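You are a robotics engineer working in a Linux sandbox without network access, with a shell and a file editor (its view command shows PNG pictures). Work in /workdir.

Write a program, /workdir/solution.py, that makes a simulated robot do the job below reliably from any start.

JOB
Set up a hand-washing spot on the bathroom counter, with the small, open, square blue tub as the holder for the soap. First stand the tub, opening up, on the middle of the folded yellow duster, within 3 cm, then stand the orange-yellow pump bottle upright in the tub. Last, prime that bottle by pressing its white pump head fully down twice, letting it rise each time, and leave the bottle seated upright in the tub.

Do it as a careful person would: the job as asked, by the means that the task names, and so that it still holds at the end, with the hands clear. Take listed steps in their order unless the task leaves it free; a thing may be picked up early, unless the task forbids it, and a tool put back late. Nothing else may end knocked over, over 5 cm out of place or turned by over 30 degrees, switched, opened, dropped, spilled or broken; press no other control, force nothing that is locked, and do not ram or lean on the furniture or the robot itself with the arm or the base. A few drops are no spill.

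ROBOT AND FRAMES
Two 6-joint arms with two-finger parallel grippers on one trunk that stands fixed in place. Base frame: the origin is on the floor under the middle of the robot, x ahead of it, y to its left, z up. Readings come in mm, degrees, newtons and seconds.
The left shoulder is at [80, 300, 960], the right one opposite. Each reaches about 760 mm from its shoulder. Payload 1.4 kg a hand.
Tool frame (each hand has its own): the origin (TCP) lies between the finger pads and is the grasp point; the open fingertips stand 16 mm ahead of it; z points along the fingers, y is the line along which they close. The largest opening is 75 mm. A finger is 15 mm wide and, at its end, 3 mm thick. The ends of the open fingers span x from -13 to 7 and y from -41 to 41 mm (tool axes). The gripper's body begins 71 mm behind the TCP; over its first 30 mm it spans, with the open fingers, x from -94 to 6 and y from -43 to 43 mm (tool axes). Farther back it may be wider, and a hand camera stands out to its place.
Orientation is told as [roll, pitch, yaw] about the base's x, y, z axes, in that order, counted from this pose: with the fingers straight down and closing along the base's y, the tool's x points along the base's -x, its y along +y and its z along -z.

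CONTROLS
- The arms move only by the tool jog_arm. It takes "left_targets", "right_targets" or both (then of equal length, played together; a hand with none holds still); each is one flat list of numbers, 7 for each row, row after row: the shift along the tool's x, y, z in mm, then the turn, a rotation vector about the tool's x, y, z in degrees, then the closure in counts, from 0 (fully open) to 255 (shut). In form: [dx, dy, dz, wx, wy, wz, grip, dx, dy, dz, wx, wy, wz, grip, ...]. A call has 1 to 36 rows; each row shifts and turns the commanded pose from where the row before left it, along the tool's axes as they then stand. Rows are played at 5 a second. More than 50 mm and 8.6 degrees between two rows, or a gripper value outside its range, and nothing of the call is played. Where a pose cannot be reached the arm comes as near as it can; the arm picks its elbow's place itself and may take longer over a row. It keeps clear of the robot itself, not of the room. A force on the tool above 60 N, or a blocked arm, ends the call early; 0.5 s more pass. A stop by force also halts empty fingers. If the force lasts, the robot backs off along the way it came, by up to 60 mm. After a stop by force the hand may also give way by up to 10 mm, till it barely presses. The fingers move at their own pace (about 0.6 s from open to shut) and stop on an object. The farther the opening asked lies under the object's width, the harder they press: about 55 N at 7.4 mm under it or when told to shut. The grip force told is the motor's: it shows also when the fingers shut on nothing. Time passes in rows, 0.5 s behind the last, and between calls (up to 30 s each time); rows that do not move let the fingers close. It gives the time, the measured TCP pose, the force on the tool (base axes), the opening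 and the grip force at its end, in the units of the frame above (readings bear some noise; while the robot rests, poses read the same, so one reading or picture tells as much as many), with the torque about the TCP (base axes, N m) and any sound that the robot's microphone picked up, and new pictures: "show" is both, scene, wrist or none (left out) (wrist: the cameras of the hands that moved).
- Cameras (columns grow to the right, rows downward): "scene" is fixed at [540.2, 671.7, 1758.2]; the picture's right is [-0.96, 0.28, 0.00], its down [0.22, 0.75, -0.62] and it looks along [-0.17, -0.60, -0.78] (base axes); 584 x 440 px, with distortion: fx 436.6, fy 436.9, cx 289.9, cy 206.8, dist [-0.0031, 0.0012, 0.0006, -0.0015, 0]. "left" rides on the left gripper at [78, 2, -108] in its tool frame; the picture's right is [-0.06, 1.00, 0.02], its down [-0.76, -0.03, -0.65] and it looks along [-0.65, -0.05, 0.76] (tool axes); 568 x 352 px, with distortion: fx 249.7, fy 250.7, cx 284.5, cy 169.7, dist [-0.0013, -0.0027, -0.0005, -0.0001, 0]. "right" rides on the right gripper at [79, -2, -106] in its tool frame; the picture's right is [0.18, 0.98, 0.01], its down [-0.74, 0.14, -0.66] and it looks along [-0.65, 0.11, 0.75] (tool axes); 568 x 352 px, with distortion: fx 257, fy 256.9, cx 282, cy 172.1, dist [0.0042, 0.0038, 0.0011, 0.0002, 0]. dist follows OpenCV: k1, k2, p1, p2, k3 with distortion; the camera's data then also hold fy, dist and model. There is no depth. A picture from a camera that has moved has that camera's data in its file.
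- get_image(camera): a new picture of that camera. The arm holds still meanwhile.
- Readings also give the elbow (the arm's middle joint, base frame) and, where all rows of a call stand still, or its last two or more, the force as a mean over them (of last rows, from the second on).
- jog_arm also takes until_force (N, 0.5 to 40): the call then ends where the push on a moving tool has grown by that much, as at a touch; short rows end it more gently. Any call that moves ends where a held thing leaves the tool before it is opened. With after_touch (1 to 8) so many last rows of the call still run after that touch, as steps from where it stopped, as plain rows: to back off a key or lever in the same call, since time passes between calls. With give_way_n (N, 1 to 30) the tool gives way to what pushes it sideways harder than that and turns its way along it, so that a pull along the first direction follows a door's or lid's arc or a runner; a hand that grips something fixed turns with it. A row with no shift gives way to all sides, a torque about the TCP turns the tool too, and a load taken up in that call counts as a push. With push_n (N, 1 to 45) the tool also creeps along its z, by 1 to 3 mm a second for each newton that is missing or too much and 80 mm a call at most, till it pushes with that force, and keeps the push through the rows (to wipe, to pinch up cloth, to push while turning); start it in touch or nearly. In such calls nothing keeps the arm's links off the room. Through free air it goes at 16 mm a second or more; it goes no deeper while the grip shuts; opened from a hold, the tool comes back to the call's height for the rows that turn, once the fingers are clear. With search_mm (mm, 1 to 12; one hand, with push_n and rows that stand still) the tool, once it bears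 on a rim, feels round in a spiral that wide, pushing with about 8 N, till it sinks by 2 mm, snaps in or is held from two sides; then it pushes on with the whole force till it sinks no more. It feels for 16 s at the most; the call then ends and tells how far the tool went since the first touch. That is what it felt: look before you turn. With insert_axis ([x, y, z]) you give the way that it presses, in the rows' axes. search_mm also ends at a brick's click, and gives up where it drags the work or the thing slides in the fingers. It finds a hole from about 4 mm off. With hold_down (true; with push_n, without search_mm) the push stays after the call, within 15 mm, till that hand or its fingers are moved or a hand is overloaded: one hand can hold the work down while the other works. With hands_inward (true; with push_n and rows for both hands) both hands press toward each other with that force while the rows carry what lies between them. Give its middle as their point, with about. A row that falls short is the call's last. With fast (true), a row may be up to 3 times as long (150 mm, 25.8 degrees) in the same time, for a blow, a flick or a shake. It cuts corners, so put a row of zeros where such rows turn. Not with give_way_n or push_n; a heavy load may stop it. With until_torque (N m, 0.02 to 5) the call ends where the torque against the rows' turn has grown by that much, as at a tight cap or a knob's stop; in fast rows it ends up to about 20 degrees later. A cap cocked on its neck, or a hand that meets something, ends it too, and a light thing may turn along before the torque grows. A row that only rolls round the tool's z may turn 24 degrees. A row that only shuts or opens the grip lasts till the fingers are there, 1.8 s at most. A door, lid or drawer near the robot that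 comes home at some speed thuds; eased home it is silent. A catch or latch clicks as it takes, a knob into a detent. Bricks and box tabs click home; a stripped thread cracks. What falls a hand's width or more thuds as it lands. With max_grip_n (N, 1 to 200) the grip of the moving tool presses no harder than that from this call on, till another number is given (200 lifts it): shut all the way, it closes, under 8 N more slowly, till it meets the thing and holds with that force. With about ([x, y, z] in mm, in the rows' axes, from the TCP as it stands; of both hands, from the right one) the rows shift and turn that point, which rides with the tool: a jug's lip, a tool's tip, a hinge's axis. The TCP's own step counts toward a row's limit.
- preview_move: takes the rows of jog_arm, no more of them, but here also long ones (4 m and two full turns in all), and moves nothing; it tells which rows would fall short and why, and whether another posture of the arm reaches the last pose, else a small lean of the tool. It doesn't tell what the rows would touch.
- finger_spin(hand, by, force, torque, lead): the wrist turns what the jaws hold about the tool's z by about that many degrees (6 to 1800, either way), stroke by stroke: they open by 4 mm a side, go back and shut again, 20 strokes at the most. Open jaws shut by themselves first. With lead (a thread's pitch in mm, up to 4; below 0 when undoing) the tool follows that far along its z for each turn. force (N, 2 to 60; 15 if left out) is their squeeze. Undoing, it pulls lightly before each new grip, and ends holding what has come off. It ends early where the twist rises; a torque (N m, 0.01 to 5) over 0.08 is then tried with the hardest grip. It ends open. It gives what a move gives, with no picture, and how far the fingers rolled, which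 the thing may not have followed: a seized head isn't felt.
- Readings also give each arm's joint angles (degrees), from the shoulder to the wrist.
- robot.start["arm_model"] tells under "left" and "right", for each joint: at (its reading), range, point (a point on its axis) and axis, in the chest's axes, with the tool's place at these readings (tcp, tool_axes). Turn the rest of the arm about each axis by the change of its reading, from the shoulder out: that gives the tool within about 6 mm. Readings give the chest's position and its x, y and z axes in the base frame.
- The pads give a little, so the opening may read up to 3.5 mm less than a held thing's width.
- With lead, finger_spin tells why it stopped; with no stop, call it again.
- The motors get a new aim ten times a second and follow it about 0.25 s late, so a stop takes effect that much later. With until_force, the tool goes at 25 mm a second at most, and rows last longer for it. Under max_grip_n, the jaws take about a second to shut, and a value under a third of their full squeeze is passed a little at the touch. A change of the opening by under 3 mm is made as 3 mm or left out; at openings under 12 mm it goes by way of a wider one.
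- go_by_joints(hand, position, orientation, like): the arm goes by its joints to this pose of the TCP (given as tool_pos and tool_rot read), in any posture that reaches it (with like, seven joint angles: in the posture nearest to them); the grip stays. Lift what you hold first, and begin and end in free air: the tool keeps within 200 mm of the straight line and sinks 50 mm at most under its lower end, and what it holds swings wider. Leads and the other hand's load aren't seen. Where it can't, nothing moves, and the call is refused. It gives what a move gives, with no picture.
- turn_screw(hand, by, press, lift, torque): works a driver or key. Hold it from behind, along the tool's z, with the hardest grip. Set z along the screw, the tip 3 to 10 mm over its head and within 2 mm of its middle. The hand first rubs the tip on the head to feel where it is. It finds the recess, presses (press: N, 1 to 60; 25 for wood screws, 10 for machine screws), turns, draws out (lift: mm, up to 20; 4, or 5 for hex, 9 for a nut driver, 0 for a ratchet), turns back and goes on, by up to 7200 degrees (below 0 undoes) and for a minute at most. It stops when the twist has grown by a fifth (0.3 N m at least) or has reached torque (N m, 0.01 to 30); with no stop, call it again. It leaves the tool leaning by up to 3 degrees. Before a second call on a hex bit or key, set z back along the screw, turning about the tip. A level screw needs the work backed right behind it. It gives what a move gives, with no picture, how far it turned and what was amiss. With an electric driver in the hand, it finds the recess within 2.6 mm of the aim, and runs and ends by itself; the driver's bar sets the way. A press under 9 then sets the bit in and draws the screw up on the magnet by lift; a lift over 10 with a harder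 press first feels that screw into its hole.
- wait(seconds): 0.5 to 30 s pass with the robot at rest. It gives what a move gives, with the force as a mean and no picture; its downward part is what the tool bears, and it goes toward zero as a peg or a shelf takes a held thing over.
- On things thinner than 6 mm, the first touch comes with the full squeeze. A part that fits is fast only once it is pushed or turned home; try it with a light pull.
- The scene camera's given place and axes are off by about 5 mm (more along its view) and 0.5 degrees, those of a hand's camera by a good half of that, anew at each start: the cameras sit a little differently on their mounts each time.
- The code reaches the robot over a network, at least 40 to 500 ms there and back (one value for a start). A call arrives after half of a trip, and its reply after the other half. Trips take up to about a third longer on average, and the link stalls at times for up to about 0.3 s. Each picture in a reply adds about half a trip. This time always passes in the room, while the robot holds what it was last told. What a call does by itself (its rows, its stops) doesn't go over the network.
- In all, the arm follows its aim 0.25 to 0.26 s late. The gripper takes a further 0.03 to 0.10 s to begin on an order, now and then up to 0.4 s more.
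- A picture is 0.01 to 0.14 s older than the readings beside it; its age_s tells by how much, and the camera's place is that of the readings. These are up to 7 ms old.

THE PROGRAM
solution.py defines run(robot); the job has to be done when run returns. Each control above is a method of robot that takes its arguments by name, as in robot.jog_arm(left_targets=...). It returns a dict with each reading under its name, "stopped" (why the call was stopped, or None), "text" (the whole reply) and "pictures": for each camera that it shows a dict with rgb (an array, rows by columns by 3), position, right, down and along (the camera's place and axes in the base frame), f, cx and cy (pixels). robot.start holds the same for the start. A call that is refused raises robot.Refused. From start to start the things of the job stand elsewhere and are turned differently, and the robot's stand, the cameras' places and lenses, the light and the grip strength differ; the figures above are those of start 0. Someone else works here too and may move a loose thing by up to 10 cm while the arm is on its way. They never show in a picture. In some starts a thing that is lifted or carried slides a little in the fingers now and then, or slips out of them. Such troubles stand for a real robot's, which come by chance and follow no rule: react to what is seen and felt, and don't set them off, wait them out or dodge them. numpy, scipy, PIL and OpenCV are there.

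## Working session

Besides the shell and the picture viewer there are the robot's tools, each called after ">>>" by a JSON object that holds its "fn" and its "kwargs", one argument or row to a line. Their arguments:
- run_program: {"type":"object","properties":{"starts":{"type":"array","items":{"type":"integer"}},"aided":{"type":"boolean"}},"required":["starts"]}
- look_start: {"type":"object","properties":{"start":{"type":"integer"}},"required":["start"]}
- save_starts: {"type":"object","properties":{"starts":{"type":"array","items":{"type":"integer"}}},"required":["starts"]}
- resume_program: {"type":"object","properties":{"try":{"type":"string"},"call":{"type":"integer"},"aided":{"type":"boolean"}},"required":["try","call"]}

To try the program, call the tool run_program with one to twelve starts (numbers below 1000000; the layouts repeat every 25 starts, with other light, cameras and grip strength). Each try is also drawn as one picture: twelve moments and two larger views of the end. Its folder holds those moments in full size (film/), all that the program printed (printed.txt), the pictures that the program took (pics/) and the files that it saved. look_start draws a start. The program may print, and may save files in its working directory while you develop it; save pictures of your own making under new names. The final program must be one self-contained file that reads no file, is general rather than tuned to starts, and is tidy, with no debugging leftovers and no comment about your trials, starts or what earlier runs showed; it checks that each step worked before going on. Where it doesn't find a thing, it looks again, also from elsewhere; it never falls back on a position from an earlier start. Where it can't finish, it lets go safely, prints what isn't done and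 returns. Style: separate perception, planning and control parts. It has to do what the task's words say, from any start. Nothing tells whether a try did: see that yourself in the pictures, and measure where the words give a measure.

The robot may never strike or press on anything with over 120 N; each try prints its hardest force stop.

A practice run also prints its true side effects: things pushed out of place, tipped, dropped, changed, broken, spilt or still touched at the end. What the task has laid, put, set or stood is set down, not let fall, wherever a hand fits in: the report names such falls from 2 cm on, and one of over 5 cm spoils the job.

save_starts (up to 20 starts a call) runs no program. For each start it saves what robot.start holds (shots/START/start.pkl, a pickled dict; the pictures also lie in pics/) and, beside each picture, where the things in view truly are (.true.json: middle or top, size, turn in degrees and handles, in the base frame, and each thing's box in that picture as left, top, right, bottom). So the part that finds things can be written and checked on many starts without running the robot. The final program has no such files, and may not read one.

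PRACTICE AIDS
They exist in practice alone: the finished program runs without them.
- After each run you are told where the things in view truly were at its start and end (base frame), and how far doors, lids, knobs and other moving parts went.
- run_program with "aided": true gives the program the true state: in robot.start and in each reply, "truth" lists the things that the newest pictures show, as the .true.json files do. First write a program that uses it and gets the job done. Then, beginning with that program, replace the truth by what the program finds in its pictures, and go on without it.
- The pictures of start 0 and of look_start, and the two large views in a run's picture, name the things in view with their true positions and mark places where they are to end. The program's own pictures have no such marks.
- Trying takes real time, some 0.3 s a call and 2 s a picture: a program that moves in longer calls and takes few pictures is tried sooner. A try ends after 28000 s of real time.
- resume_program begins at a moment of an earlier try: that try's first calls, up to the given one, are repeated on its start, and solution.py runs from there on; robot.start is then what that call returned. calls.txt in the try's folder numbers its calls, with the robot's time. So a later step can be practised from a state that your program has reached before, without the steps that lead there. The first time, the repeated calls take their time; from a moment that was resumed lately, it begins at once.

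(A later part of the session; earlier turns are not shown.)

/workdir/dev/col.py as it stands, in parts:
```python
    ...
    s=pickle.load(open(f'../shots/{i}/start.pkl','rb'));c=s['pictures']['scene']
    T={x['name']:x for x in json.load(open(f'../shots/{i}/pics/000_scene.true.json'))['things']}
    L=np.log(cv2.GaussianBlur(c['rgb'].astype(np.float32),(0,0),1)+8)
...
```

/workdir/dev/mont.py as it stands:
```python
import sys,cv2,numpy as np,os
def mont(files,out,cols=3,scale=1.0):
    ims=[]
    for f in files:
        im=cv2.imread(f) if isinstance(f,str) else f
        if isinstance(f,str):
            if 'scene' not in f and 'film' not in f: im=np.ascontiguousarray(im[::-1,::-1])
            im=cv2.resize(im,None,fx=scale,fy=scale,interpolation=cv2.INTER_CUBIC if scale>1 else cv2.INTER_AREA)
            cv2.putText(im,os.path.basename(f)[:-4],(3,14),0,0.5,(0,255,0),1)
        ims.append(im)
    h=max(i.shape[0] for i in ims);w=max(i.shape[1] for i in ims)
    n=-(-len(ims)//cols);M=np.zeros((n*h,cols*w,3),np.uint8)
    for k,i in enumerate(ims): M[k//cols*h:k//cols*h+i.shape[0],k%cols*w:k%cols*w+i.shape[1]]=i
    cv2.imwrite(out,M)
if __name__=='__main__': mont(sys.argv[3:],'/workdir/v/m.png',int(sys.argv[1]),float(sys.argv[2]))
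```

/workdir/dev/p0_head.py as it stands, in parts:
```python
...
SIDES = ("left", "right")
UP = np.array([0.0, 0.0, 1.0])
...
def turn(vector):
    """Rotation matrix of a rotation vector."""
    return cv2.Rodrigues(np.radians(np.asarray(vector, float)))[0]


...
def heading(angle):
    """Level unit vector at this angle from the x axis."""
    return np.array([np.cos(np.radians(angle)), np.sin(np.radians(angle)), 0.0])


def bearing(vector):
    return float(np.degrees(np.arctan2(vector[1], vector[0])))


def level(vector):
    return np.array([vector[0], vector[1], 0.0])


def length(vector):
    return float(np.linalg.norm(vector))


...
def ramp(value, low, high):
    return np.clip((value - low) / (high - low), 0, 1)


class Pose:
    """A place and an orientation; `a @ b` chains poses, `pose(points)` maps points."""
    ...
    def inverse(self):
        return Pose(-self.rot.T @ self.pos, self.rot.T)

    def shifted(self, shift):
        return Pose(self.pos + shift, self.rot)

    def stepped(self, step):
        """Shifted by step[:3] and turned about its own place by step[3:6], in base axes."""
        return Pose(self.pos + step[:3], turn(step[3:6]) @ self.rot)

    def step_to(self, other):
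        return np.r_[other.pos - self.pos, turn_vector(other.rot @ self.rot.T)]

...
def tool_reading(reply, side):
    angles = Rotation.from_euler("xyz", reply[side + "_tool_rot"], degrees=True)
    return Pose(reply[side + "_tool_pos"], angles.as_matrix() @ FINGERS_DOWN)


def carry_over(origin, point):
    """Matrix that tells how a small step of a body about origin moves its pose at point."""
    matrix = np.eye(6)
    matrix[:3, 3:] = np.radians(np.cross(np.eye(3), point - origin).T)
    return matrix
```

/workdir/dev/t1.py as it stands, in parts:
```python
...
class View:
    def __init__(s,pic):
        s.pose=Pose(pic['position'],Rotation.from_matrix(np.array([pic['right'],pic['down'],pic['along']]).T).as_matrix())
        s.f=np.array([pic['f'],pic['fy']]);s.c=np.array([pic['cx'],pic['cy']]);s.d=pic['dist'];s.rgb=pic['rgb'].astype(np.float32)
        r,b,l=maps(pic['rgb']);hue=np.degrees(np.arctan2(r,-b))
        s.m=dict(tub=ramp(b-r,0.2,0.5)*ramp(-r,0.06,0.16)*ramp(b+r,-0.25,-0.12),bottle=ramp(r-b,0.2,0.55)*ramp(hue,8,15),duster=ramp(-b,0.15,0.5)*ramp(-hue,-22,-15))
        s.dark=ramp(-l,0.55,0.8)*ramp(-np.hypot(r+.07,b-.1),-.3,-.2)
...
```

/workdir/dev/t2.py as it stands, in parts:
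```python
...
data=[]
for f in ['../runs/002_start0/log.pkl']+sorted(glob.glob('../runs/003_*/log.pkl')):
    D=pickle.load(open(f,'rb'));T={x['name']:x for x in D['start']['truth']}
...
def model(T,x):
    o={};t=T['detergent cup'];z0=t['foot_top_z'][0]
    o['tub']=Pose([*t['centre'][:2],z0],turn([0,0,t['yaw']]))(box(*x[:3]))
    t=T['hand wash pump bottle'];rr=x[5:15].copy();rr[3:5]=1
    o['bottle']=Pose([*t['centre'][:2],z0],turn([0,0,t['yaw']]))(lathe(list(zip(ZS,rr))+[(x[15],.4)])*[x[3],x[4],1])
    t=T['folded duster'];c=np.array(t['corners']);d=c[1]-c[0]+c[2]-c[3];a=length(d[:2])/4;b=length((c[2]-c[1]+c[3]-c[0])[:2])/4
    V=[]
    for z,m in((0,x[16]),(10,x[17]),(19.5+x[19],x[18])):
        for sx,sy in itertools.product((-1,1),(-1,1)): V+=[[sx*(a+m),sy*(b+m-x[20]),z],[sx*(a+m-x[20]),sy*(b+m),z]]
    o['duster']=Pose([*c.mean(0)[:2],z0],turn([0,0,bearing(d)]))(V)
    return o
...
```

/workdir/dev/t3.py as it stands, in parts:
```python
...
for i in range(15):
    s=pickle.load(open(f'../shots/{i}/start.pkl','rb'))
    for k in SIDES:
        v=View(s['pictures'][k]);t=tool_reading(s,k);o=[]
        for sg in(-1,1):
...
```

View /workdir/v/m.png

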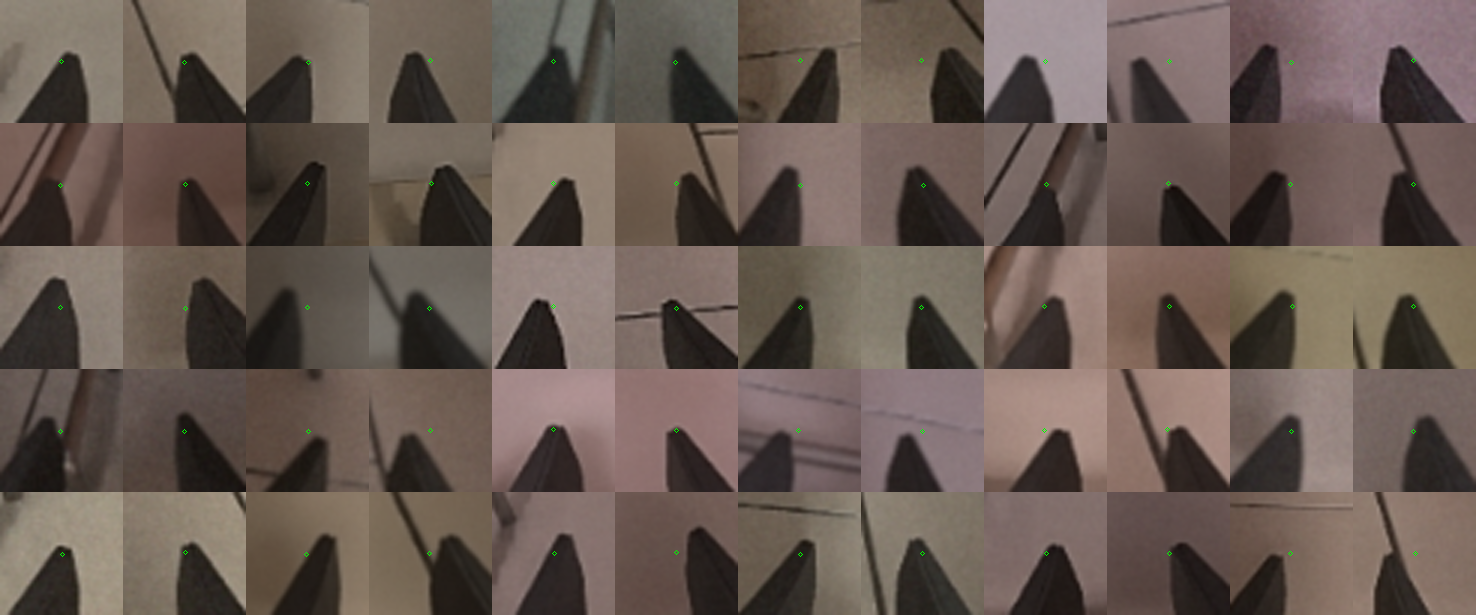

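```bash
cd /workdir/dev; cat > p1_perception.py <<'E'
# ======================================================================================
# Perception
# ======================================================================================

# Nominal shapes; the actual size and proportions are estimated from the pictures.
TUB_HALF, TUB_HEIGHT, TUB_WALL, TUB_FLOOR = 47.3, 55.0, 3.0, 4.0
DUSTER_HALF, DUSTER_HEIGHT = 97.5, 19.0
BOTTLE_RADIUS, BOTTLE_SHOULDER, PUMP_TOP, PUMP_STROKE = 27.5, 121.0, 170.0, 12.0
BOTTLE_PROFILE = ((0, 0.9), (4, 0.97), (10, 1), (102, 1), (108, 0.93), (113, 0.83),
                  (117, 0.68), (BOTTLE_SHOULDER, 0.45))


def slab_points(half, height, chamfer):
    ticks = np.linspace(chamfer - half, half - chamfer, 9)
    return np.array([point for tick in ticks for side in (-half, half) for z in (0, height)
                     for point in ((tick, side, z), (side, tick, z))])


def lathe_points(radius, profile):
    return np.array([radius * share * heading(angle) + z * UP
                     for z, share in profile for angle in range(0, 360, 12)])


def sample(image, pixels):
    pixels = pixels.astype(np.float32)
    return cv2.remap(image, pixels[..., 0], pixels[..., 1], cv2.INTER_LINEAR,
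                     borderMode=cv2.BORDER_REPLICATE)


class View:
    """One picture: its lens, and for each thing a map of how well the pixels match its colour."""

    def __init__(self, picture):
        axes = np.array([picture["right"], picture["down"], picture["along"]]).T
        self.told = Pose(picture["position"], Rotation.from_matrix(axes).as_matrix())
        self.pose = self.told
        self.focal = np.array([picture["f"], picture.get("fy", picture["f"])])
        self.centre = np.array([picture["cx"], picture["cy"]])
        self.distortion = picture.get("dist", np.zeros(5))
        self.rgb = np.asarray(picture["rgb"], np.float32)
        self.size = np.array(self.rgb.shape[1::-1])

        logs = np.log(cv2.GaussianBlur(self.rgb, (0, 0), 0.7) + 8)
        red, blue, light = logs[..., 0] - logs[..., 1], logs[..., 2] - logs[..., 1], logs[..., 1]
        plain = (np.abs(red - 0.13) < 0.2) & (np.abs(blue + 0.13) < 0.2)
        plain |= not plain.any()
        plain &= light >= np.percentile(light[plain], 60)
        red, blue, light = (c - np.median(c[plain]) for c in (red, blue, light))
        hue = np.degrees(np.arctan2(red, -blue))
        self.tint, self.light = np.hypot(red, blue), light
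        self.gripper = ramp(-light, 0.55, 0.8) * ramp(np.hypot(red + 0.07, blue - 0.1), 0.3, 0.2)
        self.colour = {
            "tub": ramp(blue - red, 0.2, 0.5) * ramp(-red, 0.06, 0.16) * ramp(blue + red, -0.25, -0.12),
            "bottle": ramp(red - blue, 0.2, 0.55) * ramp(hue, 8, 15),
            "duster": ramp(-blue, 0.15, 0.5) * ramp(hue, 22, 15),
        }

    def project(self, points):
        local = self.pose.inverse()(points)
        x, y = (local[:, :2] / np.maximum(local[:, 2:], 1.0)).T
        k1, k2, p1, p2, k3 = self.distortion
        r2 = np.minimum(x * x + y * y, 3.0)
        gain = 1 + r2 * (k1 + r2 * (k2 + r2 * k3)) + np.clip(2 * (p1 * y + p2 * x), -0.05, 0.05)
        return np.c_[x * gain + p2 * r2, y * gain + p1 * r2] * self.focal + self.centre

    def inside(self, pixels, border=4):
        return np.all((pixels > border) & (pixels < self.size - 1 - border), axis=-1)

    def silhouette(self, points):
        """Those points, in order, that form the outline of their convex hull."""
        local = self.pose.inverse()(points)
        ahead = local[:, 2] > 20
        if ahead.sum() < 4:
            return points[:0]
        flat = (local[ahead, :2] / local[ahead, 2:]).astype(np.float32)
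        return points[ahead][cv2.convexHull(flat, returnPoints=False).ravel()]

    def cover(self, points, grow=0):
        """Mask of the pixels that a convex body covers."""
        mask = np.zeros(self.rgb.shape[:2], np.float32)
        corners = self.silhouette(points)
        if len(corners):
            polygon = np.int32(np.clip(self.project(corners), -1e4, 1e4).round())
            cv2.fillPoly(mask, [polygon], 1)
            cv2.polylines(mask, [polygon], True, 1, 2 * grow + 1)
        return mask

    def outline(self, points, count=100):
        """Evenly spread points of a convex body's outline, with their pixels and outward normals."""
        corners = self.silhouette(points)
        if len(corners) < 3:
            return points[:0], np.zeros((0, 2)), np.zeros((0, 2))
        loop = np.r_[corners, corners[:1]]
        local = self.pose.inverse()(loop)
        way = np.r_[0, np.cumsum(np.linalg.norm(np.diff(local[:, :2] / local[:, 2:], axis=0), axis=1))]
        weighted = np.c_[loop, np.ones(len(loop))] / local[:, 2:]

        def at(places):
            mixed = np.stack([np.interp(places, way, column) for column in weighted.T], axis=1)
            return mixed[:, :3] / mixed[:, 3:]

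        spacing = min(way[-1] / count, 0.03)
        places = np.arange(spacing / 2, way[-1] - 1e-4, spacing)
        spots = at(places)
        pixels = self.project(spots)
        tangent = self.project(at(places + 1e-4)) - pixels
        normals = tangent[:, ::-1] * [1, -1] / (np.linalg.norm(tangent, axis=1, keepdims=True) + 1e-12)
        keep = self.inside(pixels)
        return spots[keep], pixels[keep], normals[keep]

    def find_edges(self, name, pixels, normals, reach):
        """Along each normal, the place where the thing's colour ends, and whether there is one."""
        offsets = np.arange(-reach - 4, reach + 5)
        profile = sample(self.colour[name], pixels[:, None] + normals[:, None] * offsets[:, None])
        drop = cv2.filter2D(profile, -1, np.array([[1, 1, 1, 1, 0, -1, -1, -1, -1]]) / 4)[:, 4:-4]
        offsets = offsets[4:-4]
        best = np.argmax(drop - 0.1 * np.abs(offsets) / reach, axis=1)
        edges = pixels + normals * offsets[best][:, None]

        colours = sample(self.rgb, edges[:, None] + normals[:, None] * np.arange(-3, 3.1, 0.5)[:, None])
        outer = colours[:, -2:].mean(1)
        contrast = colours[:, :2].mean(1) - outer
        share = np.einsum("ijk,ik->ij", colours - outer[:, None], contrast)
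        share = np.clip(share / (contrast ** 2 + 1).sum(1, keepdims=True), 0, 1)
        edges = edges + normals * 6.5 * (share.mean(1, keepdims=True) - 0.5)
        return edges, (drop[np.arange(len(best)), best] > 0.3) & self.inside(edges)

    def blobs(self, name):
        """Middles and areas of the larger patches in a thing's colour."""
        mask = np.uint8(self.colour[name] > 0.5)
        mask = cv2.morphologyEx(mask, cv2.MORPH_OPEN, np.ones((3, 3), np.uint8))
        _, _, stats, middles = cv2.connectedComponentsWithStats(mask)
        areas = stats[1:, cv2.CC_STAT_AREA]
        return [(middles[i + 1], areas[i]) for i in np.argsort(-areas)[:10] if areas[i] > 100]

    def fingertip(self, guess, span=24):
        """Pixel of the dark fingertip that points up the picture near guess, or None."""
        corner = np.int32(guess.round()) - span
        if not self.inside(guess, span + 1):
            return None
        patch = self.rgb[corner[1]:corner[1] + 2 * span, corner[0]:corner[0] + 2 * span].mean(2)
        patch = cv2.resize(patch, None, fx=4, fy=4, interpolation=cv2.INTER_CUBIC)
        mask = np.uint8(patch < np.mean(np.percentile(patch, (8, 55))))
        mask = cv2.morphologyEx(mask, cv2.MORPH_OPEN, cv2.getStructuringElement(cv2.MORPH_ELLIPSE, (17, 17)))
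        count, labels, stats, _ = cv2.connectedComponentsWithStats(mask)
        if count < 2:
            return None
        rows, columns = np.nonzero(labels == 1 + np.argmax(stats[1:, cv2.CC_STAT_AREA]))
        tip = corner + (np.array([columns[rows < rows.min() + 8].mean(), rows.min()]) - 1.5) / 4
        return tip if length(tip - guess) < 0.8 * span else None


def camera_mount(reply, side):
    """The hand camera's pose in the tool frame, trued up on the open fingertips that it shows."""
    view = View(reply["pictures"][side])
    view.pose = told = tool_reading(reply, side).inverse() @ view.told
    tips = np.array([[6.5, sign * (reply[side + "_width"] / 2 + 1.5), 16.0] for sign in (-1, 1)])
    expected = view.project(tips)
    found = [view.fingertip(pixel) for pixel in expected]
    if any(tip is None for tip in found):
        return told
    slope = np.array([(view.project(tips - axis) - expected).ravel() for axis in np.eye(3)]).T
    miss = (np.array(found) - expected).ravel()
    shift = np.linalg.solve(slope.T @ slope + 0.05 * np.eye(3), slope.T @ miss)
    return told.shifted(shift) if length(slope @ shift - miss) < 3 and length(shift) < 14 else told


class Thing:
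    """A convex body. Its pose is that of the middle of its foot; stretch is in percent
    (overall size, and the two ways in which its plan can be oblong)."""

    def __init__(self, name, points, stretch_spread, yaw_spread):
        self.name, self.points = name, points
        self.stretch_spread, self.yaw_spread = np.array(stretch_spread), yaw_spread
        self.pose, self.stretch = Pose(), np.zeros(3)
        self.found = False
        self.seen_by = set()
        self.holder = self.in_hand = None

    def matrix(self, step):
        size, along, across = (self.stretch + step[6:]) / 100
        shape = (1 + size) * np.array([[1 + along, across, 0], [across, 1 - along, 0], [0, 0, 1]])
        return turn(step[3:6]) @ self.pose.rot @ shape

    def body(self, step=np.zeros(9), points=None):
        """Points of the nominal shape in the base frame, after a step of pose and stretch."""
        points = self.points if points is None else np.asarray(points, float)
        return points @ self.matrix(step).T + self.pose.pos + step[:3]

    def pixel_slopes(self, view, step, spots):
        """How the pixels of these spots on the body move with each entry of the step."""
        local = np.linalg.solve(self.matrix(step), (spots - self.pose.pos - step[:3]).T).T
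        moved = np.concatenate([self.body(step + 0.01 * axis, local) for axis in np.eye(9)])
        return (view.project(moved).reshape(9, -1, 2) - view.project(spots)) / 0.01


class Sighting:
    """The fit of a thing's outline to one picture, begun at a step from its expected state."""

    def __init__(self, view, thing, hidden, prior, step, reaches):
        self.step, self.share, self.matches = step, 0.0, 0
        for reach in reaches:
            spots, pixels, normals = view.outline(thing.body(self.step))
            if len(spots) < 15:
                return
            edges, good = view.find_edges(thing.name, pixels, normals, reach)
            beside = normals[:, None] * np.array([-1, 2, 4])[:, None]
            good &= sample(hidden, edges[:, None] + beside).max(1) < 0.4
            if good.sum() < 12:
                return
            miss = ((edges - pixels) * normals).sum(1)[good]
            slopes = np.einsum("kij,ij->ik", thing.pixel_slopes(view, self.step, spots[good]), normals[good])
            blur = max(0.8, reach / 4)
            weights = 0.25 / blur ** 2 / (1 + (miss / blur) ** 2)
            self.information = slopes.T * weights @ slopes
            self.pull = self.information @ self.step + slopes.T * weights @ miss
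            self.step = np.linalg.solve(self.information + prior, self.pull)
        in_sight = good | (sample(hidden, pixels[:, None] + beside).max(1) < 0.4)
        self.edges = edges[good]
        self.matches = int((np.abs(miss) < 1.5).sum())
        area = view.cover(thing.body(self.step)) * (hidden < 0.4)
        filled = (area * (view.colour[thing.name] > 0.3)).sum() / (area.sum() + 1)
        self.share = min(self.matches / in_sight.sum(), 1.4 * filled)

    def convincing(self):
        return self.matches >= 22 and self.share >= 0.5


class World:
    """A Kalman filter over the counter's height, the things, and the errors of the scene
    camera's and the hands' told poses. Estimating them together keeps each hand accurate
    relative to what its own camera sees."""

    def __init__(self, start):
        self.tub = Thing("tub", slab_points(TUB_HALF, TUB_HEIGHT, 0.5), (1.5, 5, 0.05), 30)
        self.bottle = Thing("bottle", lathe_points(BOTTLE_RADIUS, BOTTLE_PROFILE), (1.5, 6, 6), 0.1)
        self.duster = Thing("duster", slab_points(DUSTER_HALF, DUSTER_HEIGHT, 4), (2, 1.5, 0.5), 30)
        self.things = (self.duster, self.tub, self.bottle)
        spreads = {"counter": [40], "scene": [5, 5, 10, 0.5, 0.5, 0.5]}
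        spreads.update({side: [6, 6, 6, 3, 3, 3] for side in SIDES})
        spreads.update({thing.name: [0] * 6 + list(thing.stretch_spread) for thing in self.things})
        ends = np.cumsum([len(spread) for spread in spreads.values()])
        self.index = {name: np.arange(end - len(spreads[name]), end) for name, end in zip(spreads, ends)}
        self.covariance = np.diag(np.concatenate(list(spreads.values())) ** 2.0)

        self.told = {side: tool_reading(start, side) for side in SIDES}
        self.error = {name: Pose() for name in ("scene",) + SIDES}
        self.mount = {"scene": Pose(), **{side: camera_mount(start, side) for side in SIDES}}
        self.views = {}
        self.counter = start["chest position"][2] - 80.0
        for thing in self.things:
            thing.pose = Pose([500, 0, self.counter])
            self.rest(thing, 0, 300)
            self.loosen(thing)

    def tool(self, side):
        """Where the hand truly is."""
        return self.told[side] @ self.error[side]

    def tie(self, thing, rows, spread):
        """Make the uncertainty of a thing's pose that of rows @ state, plus its own spread."""
        index = self.index[thing.name][:6]
        change = np.eye(len(self.covariance))
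        change[index] = rows
        self.covariance = change @ self.covariance @ change.T
        self.covariance[index, index] += np.square(spread)

    def rest(self, thing, height, spread):
        """The thing stands upright, this high above the counter and within spread of its place."""
        thing.holder = None
        thing.pose = Pose(level(thing.pose.pos) + (self.counter + height) * UP,
                          turn([0, 0, bearing(thing.pose.rot[:, 0])]))
        rows = np.zeros((6, len(self.covariance)))
        rows[[0, 1, 5], self.index[thing.name][[0, 1, 5]]] = 1
        rows[2, self.index["counter"]] = 1
        sink, lean = (2.5, 1.5) if height else (0.5, 0.2)
        self.tie(thing, rows, [spread, spread, sink, lean, lean, 0.1 * thing.yaw_spread])

    def hold(self, thing, side):
        thing.holder, thing.in_hand = side, self.tool(side).inverse() @ thing.pose

    def upset(self, thing):
        """Variances by which a thing may have been moved, or have slid in the hand, unnoticed."""
        if thing.holder:
            return np.square([10, 10, 10, 10, 10, 0.1 * thing.yaw_spread, 0, 0, 0])
        return np.square([60, 60, 0, 0, 0, thing.yaw_spread, 0, *thing.stretch_spread[1:]])

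    def loosen(self, thing):
        index = self.index[thing.name]
        self.covariance[index, index] += self.upset(thing)

    def frame_rows(self, name, point):
        """How the state's errors move something at point that rides on a hand or the scene camera."""
        rows = np.zeros((6, len(self.covariance)))
        rows[:, self.index[name]] = (carry_over(self.tool(name).pos, point)
                                     @ np.kron(np.eye(2), self.told[name].rot))
        return rows

    def follow(self, reply):
        """Take in the hands' readings; their errors drift as the posture changes."""
        for side in SIDES:
            told = tool_reading(reply, side)
            step = self.told[side].step_to(told)
            way = (length(step[:3]) + 3 * length(step[3:])) / 100
            index = self.index[side]
            self.covariance[index, index] += way * np.square([2, 2, 2, 0.4, 0.4, 0.4])
            self.told[side] = told
        for thing in self.things:
            if thing.holder:
                thing.pose = self.tool(thing.holder) @ thing.in_hand
                self.tie(thing, self.frame_rows(thing.holder, thing.pose.pos),
                         [2, 2, 2, 1.5, 1.5, 0.05 * thing.yaw_spread])

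    def observe(self, pictures):
        """Take in pictures of one moment, the scene camera's first."""
        for thing in self.things:
            thing.seen_by = set()
        for name in ("scene",) + SIDES:
            if name not in pictures:
                continue
            view = self.views[name] = View(pictures[name])
            if name == "scene":
                self.told[name] = view.told
            for thing in self.things:
                view.pose = self.tool(name) @ self.mount[name]
                if self.locate(thing, name, view):
                    thing.found = True
                    thing.seen_by.add(name)
            view.pose = self.tool(name) @ self.mount[name]
        for thing in self.things:
            if thing.holder:
                self.hold(thing, thing.holder)

    def hidden(self, thing, view):
        """Where the thing's outline may be covered by a gripper or another thing."""
        mask = view.gripper
        for other in (self.tub, self.bottle):
            if other is not thing and other.found:
                mask = np.maximum(mask, view.cover(other.body(), 2) * (view.colour[thing.name] < 0.5))
        return mask

    def seeds(self, thing, view, spread):
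        """Steps that would put the thing on a patch of its colour, somewhere within reach."""
        middle = thing.points.mean(0, keepdims=True)
        for pixel, area in view.blobs(thing.name):
            step = np.zeros(9)
            for _ in range(4):
                spot = thing.body(step, middle)
                slopes = thing.pixel_slopes(view, step, spot)[:, 0].T
                gain = spread @ slopes.T @ np.linalg.inv(slopes @ spread @ slopes.T + 25 * np.eye(2))
                step = gain @ (pixel - view.project(spot)[0] + slopes @ step)
            x, y, _ = thing.pose.pos + step[:3]
            if step @ np.linalg.solve(spread, step) > 25 or not (250 < x < 760 and abs(y) < 560):
                continue
            if 0.25 < area / (view.cover(thing.body(step)).sum() + 1) < 2.5:
                for yaw in (0, 30, -30) if thing.yaw_spread > 1 and not thing.holder else (0,):
                    yield step + yaw * np.eye(9)[5]

    def locate(self, thing, camera, view):
        """Find the thing in the view and correct the state by it; tells whether it was seen."""
        rows = np.zeros((9, len(self.covariance)))
        rows[:, self.index[thing.name]] = np.eye(9)
        rows[:6] -= self.frame_rows(camera, thing.pose.pos)
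        model_error = np.diag(np.square([0.6, 0.6, 0.6, 0.4, 0.4, 0.4, 0.5, 0.7, 0.7]))
        tight = rows @ self.covariance @ rows.T + model_error
        loose = tight + np.diag(self.upset(thing))
        hidden = self.hidden(thing, view)

        def fit(spread, step, reaches):
            return Sighting(view, thing, hidden, np.linalg.inv(spread), step, reaches)

        def evidence(spread):
            return best.pull @ np.linalg.solve(best.information + np.linalg.inv(spread), best.pull)

        wide = (12, 12, 8, 5, 3, 3) if camera == "scene" else (30, 20, 12, 8, 5, 3, 3)
        fits = [fit(tight, np.zeros(9), reaches) for reaches in (wide, wide[-3:])] if thing.found else []
        if not any(found.convincing() and found.share > 0.75 for found in fits):
            far = [fit(loose, step, wide) for step in self.seeds(thing, view, loose)]
            fits += [found for found in far if found.matches >= 45]
        best = max(fits, key=lambda found: found.matches * found.share, default=None)
        if best is None or not best.convincing():
            return False
        spread = tight
        if evidence(loose) - evidence(tight) > 16:
            self.loosen(thing)
            spread = loose
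        remaining = np.linalg.inv(best.information + np.linalg.inv(spread))
        gain = np.linalg.solve(spread, rows @ self.covariance).T
        self.covariance = self.covariance - gain @ (spread - remaining) @ gain.T
        self.correct(gain @ remaining @ best.pull)
        return True

    def correct(self, change):
        self.covariance = (self.covariance + self.covariance.T) / 2
        self.counter += change[self.index["counter"]].item()
        for name, error in self.error.items():
            self.error[name] = error.stepped(change[self.index[name]])
        for thing in self.things:
            step = change[self.index[thing.name]]
            thing.pose, thing.stretch = thing.pose.stepped(step), thing.stretch + step[6:]


E
cat > t4.py <<'E'
import pickle,glob,time,json,sys
exec(open('p0_head.py').read()+open('p1_perception.py').read())
np.set_printoptions(precision=1,suppress=True,linewidth=220)
N={'tub':'detergent cup','bottle':'hand wash pump bottle','duster':'folded duster'}
def rep(w,T):
    return f"z {w.counter-T['detergent cup']['foot_top_z'][0]:5.1f} "+' '.join(f"{t.name[0]} {''.join(sorted(c[0] for c in t.seen_by)):2} {t.pose.pos[:2]-T[N[t.name]]['centre'][:2]}" for t in w.things)
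S=[]
for i in range(15):
    s=pickle.load(open(f'../shots/{i}/start.pkl','rb'));T={x['name']:x for x in json.load(open(f'../shots/{i}/pics/000_scene.true.json'))['things']}
    w=World(s);t=time.time();w.observe({'scene':s['pictures']['scene']});sh=[w.mount[k].pos-tool_reading(s,k).inverse()(s['pictures'][k]['position']) for k in SIDES];S+=sh
    print(i,rep(w,T),*sh,round(time.time()-t,2))
print(np.mean(S,0),np.std(S,0))
for f in sorted(glob.glob('../runs/003_*/log.pkl'))[2:]:
    D=pickle.load(open(f,'rb'));T={x['name']:x for x in D['start']['truth']};w=World(D['start']);w.observe({'scene':D['start']['pictures']['scene']});print(f)
    for e in D['log']:
        r=e['r'];T.update({x['name']:x for x in r['truth']});w.follow(r)
        if r['pictures']: w.observe(r['pictures']);print(e['tag'][:3],rep(w,T),Pose().step_to(w.error[e['side']]),w.tub.stretch,w.bottle.stretch)
E
python3 t4.py
```

```text
0 z  -0.7 d s  [ -3.9 -12.2] t s  [ -8.7 -22.8] b s  [ -5.8 -13.2] [ 1.5 -1.4 -0.4] [ 2.7  2.6 -1. ] 0.05
1 z -14.4 d s  [10.1  7.6] t s  [9.9 7.1] b s  [10.7  8.1] [0. 0. 0.] [-0.1 -5.5  0.3] 0.06
2 z -32.1 d s  [14.6 34.7] t s  [22.2 11.4] b s  [18.1 15.5] [ 2.9  4.3 -2.2] [-1.5  4.1  1.6] 0.05
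3 z -10.5 d s  [-3.6 -8.2] t s  [ -4.3 -11.5] b s  [ 195.9 -146.8] [0. 0. 0.] [-1.8 -1.4  1.3] 0.05
4 z -45.6 d s  [28.2 40.8] t s  [34.1 27.6] b s  [ 182.3 -126.9] [ 1.2 -2.7  0.4] [-1.4  1.9  1. ] 0.06
5 z -19.6 d s  [12.  -7.4] t s  [ 17.4 -28.2] b s  [ 199.2 -133. ] [0. 0. 0.] [-1.1  2.1  2.2] 0.05
6 z -11.0 d s  [ -3.3 -14.4] t s  [ -3.5 -19.6] b    [-83. -35.] [-5.  -1.7  3.4] [-1.6  3.4  0.9] 0.05
7 z -12.4 d s  [-11.7   8.5] t    [ 40. 195.] b s  [-8.1  6.2] [-0.8  1.4  2.8] [ 0.5  0.  -0.1] 0.05
8 z -17.6 d s  [ 15. -25.] t s  [ 12.3 -41.3] b s  [ 29.7 -63.4] [ 2.6 -0.7 -3. ] [0.2 1.8 0.2] 0.05
9 z -32.2 d s  [ 5.6 24.6] t s  [ 8.  10.5] b s  [ 5.9 14.7] [-3.9  0.9  3.9] [ 7.3  0.3 -5.5] 0.05
10 z -36.6 d s  [15.5 31.6] t s  [18.6 14. ] b s  [ 195.9 -156. ] [ 2.1 -0.3  0.5] [2.6 3.4 2.4] 0.06
11 z -16.1 d s  [  0.7 -12.2] t s  [ -0.6 -24.2] b s  [  2.2 -17.3] [ 3.  -2.3 -0.2] [-2.4 -0.8  2.9] 0.06
12 z   2.9 d s  [-1.4 -3.1] t s  [-4.2 -9.4] b s  [-2.8 -4. ] [-0.  -0.6  1.8] [-0.8 -3.6 -0.1] 0.06
13 z -10.7 d s  [ -8.6 -13.9] t s  [-11.5 -24.6] b s  [ -6.9 -12.4] [-3.1 -3.8  2. ] [ 1.8  0.1 -3.5] 0.05
14 z -12.6 d s  [ 14.4 -11.6] t s  [ 20.2 -21. ] b s  [ 15.  -12.6] [ 0.9 -2.2  1. ] [ 3.9  4.3 -0.9] 0.05
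[0.3 0.1 0.4] [2.5 2.5 2. ]
../runs/003_start14/log.pkl
par z  -1.5 d l  [4.2 0. ] t l  [ 8.4 -2.4] b    [2.5 3.6] [-1.4 -2.8  1.   1.1 -2.9 -2.2] [-1.7 -4.9 -0. ] [ 0.4 -1.2  7.7]
par z   0.2 d rs [4.6 2.3] t rs [8.7 0.9] b r  [6.3 2.1] [ 1.1 -2.3 -0.1 -1.1  1.1  2.5] [-2.1 -4.4 -0. ] [ 0.1 -6.9  6. ]
tub z   0.5 d    [3.3 2.8] t r  [7.2 1.9] b r  [5.  2.4] [-0.7 -4.1 -1.  -1.4  1.3  2.2] [-2.2 -3.8  0. ] [ 0.1 -5.9  5.7]
tub z   1.8 d    [0.8 4. ] t r  [4.5 4.9] b    [2.1 4.7] [ 0.5 -1.6  3.3 -1.6  1.1  1.7] [-2.6 -3.9  0. ] [-0.2 -6.   5.6]
dus z   1.2 d l  [0.8 3.5] t l  [4.3 4.3] b l  [1.8 4. ] [-0.4  1.1 -2.2  1.6 -2.9 -2.1] [-2.4 -3.9  0. ] [-0.5 -7.1  5.8]
bot z   0.5 d    [1.8 2.8] t l  [5.2 3.2] b l  [3.2 2.6] [-1.6  0.1 -6.   0.7 -2.2 -2.1] [-2.3 -4.   0. ] [-0.8 -7.9  6.1]
bot z  -0.0 d    [1.9 2.7] t l  [5.3 3. ] b    [3.4 2.4] [-2.1 -0.5 -5.4  0.6 -2.1 -1.8] [-2.2 -4.1  0. ] [-0.8 -7.9  6.1]
../runs/003_start4/log.pkl
par z -12.0 d l  [12.3 12.6] t l  [17.8  8. ] b l  [12.7 11.1] [ 3.3  6.   4.3 -0.9 -4.3  1.7] [-3.1 -4.2 -0. ] [-1.  -4.7  8. ]
par z  -7.9 d rs [ 6.8 11.9] t r  [11.6  8.9] b rs [7.7 7.9] [-2.3 -2.4 -0.2 -1.4 -1.5 -1.6] [-3.2 -3.5 -0. ] [-0.8 -4.5  7.9]
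tub z  -7.4 d r  [ 7.7 10. ] t r  [12.5  8.4] b r  [8.3 5.9] [-1.7  0.9 -1.4 -0.7 -1.6 -0.7] [-3.7 -1.8  0. ] [-0.4 -4.   6.9]
tub z  -7.1 d    [10.2  7.4] t r  [  8.1 -13.8] b r  [ 2.6 -6.1] [ 2.3 -5.5  0.1 -0.5 -0.8 -0.8] [-3.4 -4.   0. ] [-0.5 -8.   7. ]
dus z  -6.5 d l  [8.7 7.7] t l  [17.3 -3.7] b l  [10.4  7.3] [-0.1  7.5  4.4  0.  -4.8  2.6] [-3.6 -3.5  0. ] [-0.7 -6.1 10. ]
bot z  -6.1 d l  [9.2 7.1] t l  [15.5  2.7] b l  [10.6  8. ] [-2.   5.   1.9 -0.7 -4.   3.2] [-3.5 -5.2  0. ] [-1.  -6.8  8.9]
bot z  -5.7 d l  [10.7  6.7] t l  [16.2  3.6] b l  [12.6  7.3] [-5.5  4.2 -0.7 -0.7 -3.1  3.6] [-3.4 -5.8  0. ] [-0.9 -6.2  7.9]
../runs/003_start7/log.pkl
par z  -8.8 d l  [1.7 2.9] t l  [-0.8  2.2] b l  [4.2 1.2] [ 5.6 -0.2 -4.   1.4 -1.5 -2. ] [-1.3  4.5 -0. ] [-0.5  2.4 -9.4]
par z  -3.8 d rs [5.9 3. ] t r  [3.8 5.1] b rs [8.3 1.6] [ 7.5  3.9 -3.3  1.  -1.6  2.4] [-2.1  7.9  0. ] [-0.8  2.9 -9.9]
tub z  -4.1 d r  [6.9 3.1] t r  [5.1 5.9] b r  [9.3 1.3] [ 9.9  5.5 -7.   1.7 -1.7  2.9] [-2.3  9.4  0. ] [ -0.7   2.8 -10. ]
tub z  -4.2 d r  [5.4 4.8] t r  [-2.4  0.5] b r  [7.2 4.4] [ 7.1  6.9 -3.5  0.5 -1.6  2.8] [-2.5 11.  -0. ] [-0.5  0.8 -9.9]
dus z  -4.1 d l  [4.3 5.3] t l  [7.4 5.9] b l  [6.1 4.7] [ 2.7  2.9  2.8  1.  -2.2 -1.6] [-2.6  6.9 -0. ] [-0.5  0.9 -9.9]
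bot z  -2.8 d l  [4.1 4.4] t l  [7.3 5. ] b l  [5.8 4. ] [ 3.8  1.4 -1.7  0.4 -1.6 -1.4] [-2.6  6.8 -0. ] [-0.6  0.9 -9.8]
bot z  -2.6 d    [4.5 4.3] t l  [7.6 4.7] b l  [6.1 3.8] [ 2.5  3.5 -2.8  0.6 -1.1 -1. ] [-2.5  6.4 -0. ] [ -0.5   1.2 -10.4]
../runs/003_start9/log.pkl
par z  -8.4 d l  [-0.5  0.6] t l  [ 0.9 -5.2] b    [-0.8 -4.5] [ 1.9  3.   1.9 -1.7 -2.7  0. ] [-2.4 -6.5  0. ] [ 0.1 -6.2 11. ]
par z  -3.0 d rs [0.4 3.1] t rs [ 2.1 -1. ] b rs [ 1.2 -0.8] [ 5.  -2.4  2.4  1.7  1.3 -0.8] [-2.7 -6.5 -0. ] [ 0.1 -6.8 11.5]
tub z  -5.1 d    [1.  3.9] t r  [ 3.  -1.2] b r  [ 1.7 -0.6] [ 6.1 -3.2  0.2  2.1  1.6 -0.6] [-2.7 -6.5  0. ] [ 0.  -5.8 10.6]
tub z  -3.3 d r  [0.6 7. ] t r  [2.8 2.3] b r  [2.2 3.3] [ 6.4  0.1  2.5  0.7  1.5 -1.3] [-2.8 -6.9  0. ] [-0.2 -8.4 10.1]
dus z  -2.9 d l  [-0.2  6.2] t l  [2.1 2.1] b l  [ 44.6 -36.5] [ 1.6  4.9 -0.8 -1.8 -3.3 -0.1] [-2.7 -6.9  0. ] [ 0.  -8.  22.8]
bot z  -2.6 d l  [0.3 5.5] t l  [2.5 1.7] b l  [ 63.1 -24.6] [ 1.   3.4 -4.1 -2.  -3.2  0.2] [-2.8 -7.   0. ] [ -0.  -14.4  28.5]
bot z  -2.8 d    [2. 5.] t l  [4.2 1. ] b l  [6.1 4.6] [-4.3  0.4 -6.9 -1.6 -2.6  0.3] [-2.7 -7.   0. ] [-0.  -2.9 10.3]
```

```bash
cd /workdir/dev; cat > t5.py <<'E'
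import pickle,glob,time,json,sys
exec(open('p0_head.py').read()+open('p1_perception.py').read())
from mont import mont
np.set_printoptions(precision=1,suppress=True,linewidth=220)
ims=[]
def crop(v,w,th,label):
    hid=w.hidden(th,v);S=np.diag(1/np.square([10,10,10,2,2,2,1,6,6]))
    f=Sighting(v,th,hid,S,np.zeros(9),(12,8,5,3,3))
    u=v.project(th.body(f.step));c=(u.min(0)+u.max(0))/2;s=190/((u.max(0)-u.min(0)).max()*1.3);M=np.array([[s,0,70-s*c[0]],[0,s,95-s*c[1]]])
    a=np.uint8(cv2.warpAffine(v.rgb[...,::-1],M,(140,190)));b=np.uint8(255*cv2.warpAffine(np.dstack([hid,v.colour['duster'],v.colour['bottle']]),M,(140,190)))
    for e in getattr(f,'edges',[]): cv2.circle(a,np.int32(M@[*e,1]),0,(0,255,0))
    cv2.polylines(b,[np.int32(np.c_[(p:=v.project(v.silhouette(th.body(f.step)))),np.ones(len(p))]@M.T)],True,(255,255,255))
    cv2.putText(b,f'{label} {f.matches} {f.share:.2f}',(0,12),0,.45,(255,255,255));ims.extend([a,b])
for i in (3,4,5,6,8,10,11,1):
    s=pickle.load(open(f'../shots/{i}/start.pkl','rb'));T={x['name']:x for x in json.load(open(f'../shots/{i}/pics/000_scene.true.json'))['things']}
    w=World(s);v=View(s['pictures']['scene']);w.bottle.pose=Pose(np.array(T['hand wash pump bottle']['centre'])-[0,0,68]);crop(v,w,w.bottle,i)
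for f in sorted(glob.glob('../runs/003_*/log.pkl'))[1:]:
    D=pickle.load(open(f,'rb'));w=World(D['start']);w.observe({'scene':D['start']['pictures']['scene']});T={x['name']:x for x in D['start']['truth']}
    for e in D['log']:
        r=e['r'];w.follow(r)
        if r['pictures']:
            w.observe(r['pictures'])
            if e['tag']=='bottle':
                o=w.bottle.pose,w.bottle.stretch;w.bottle.pose=Pose(np.array(T['hand wash pump bottle']['centre'])-[0,0,68]);w.bottle.stretch=np.zeros(3);crop(w.views['left'],w,w.bottle,f[-10:-8]);w.bottle.pose,w.bottle.stretch=o
mont(ims,'/workdir/v/m.png',12)
E
python3 t5.py
```

```text
(no output)
```

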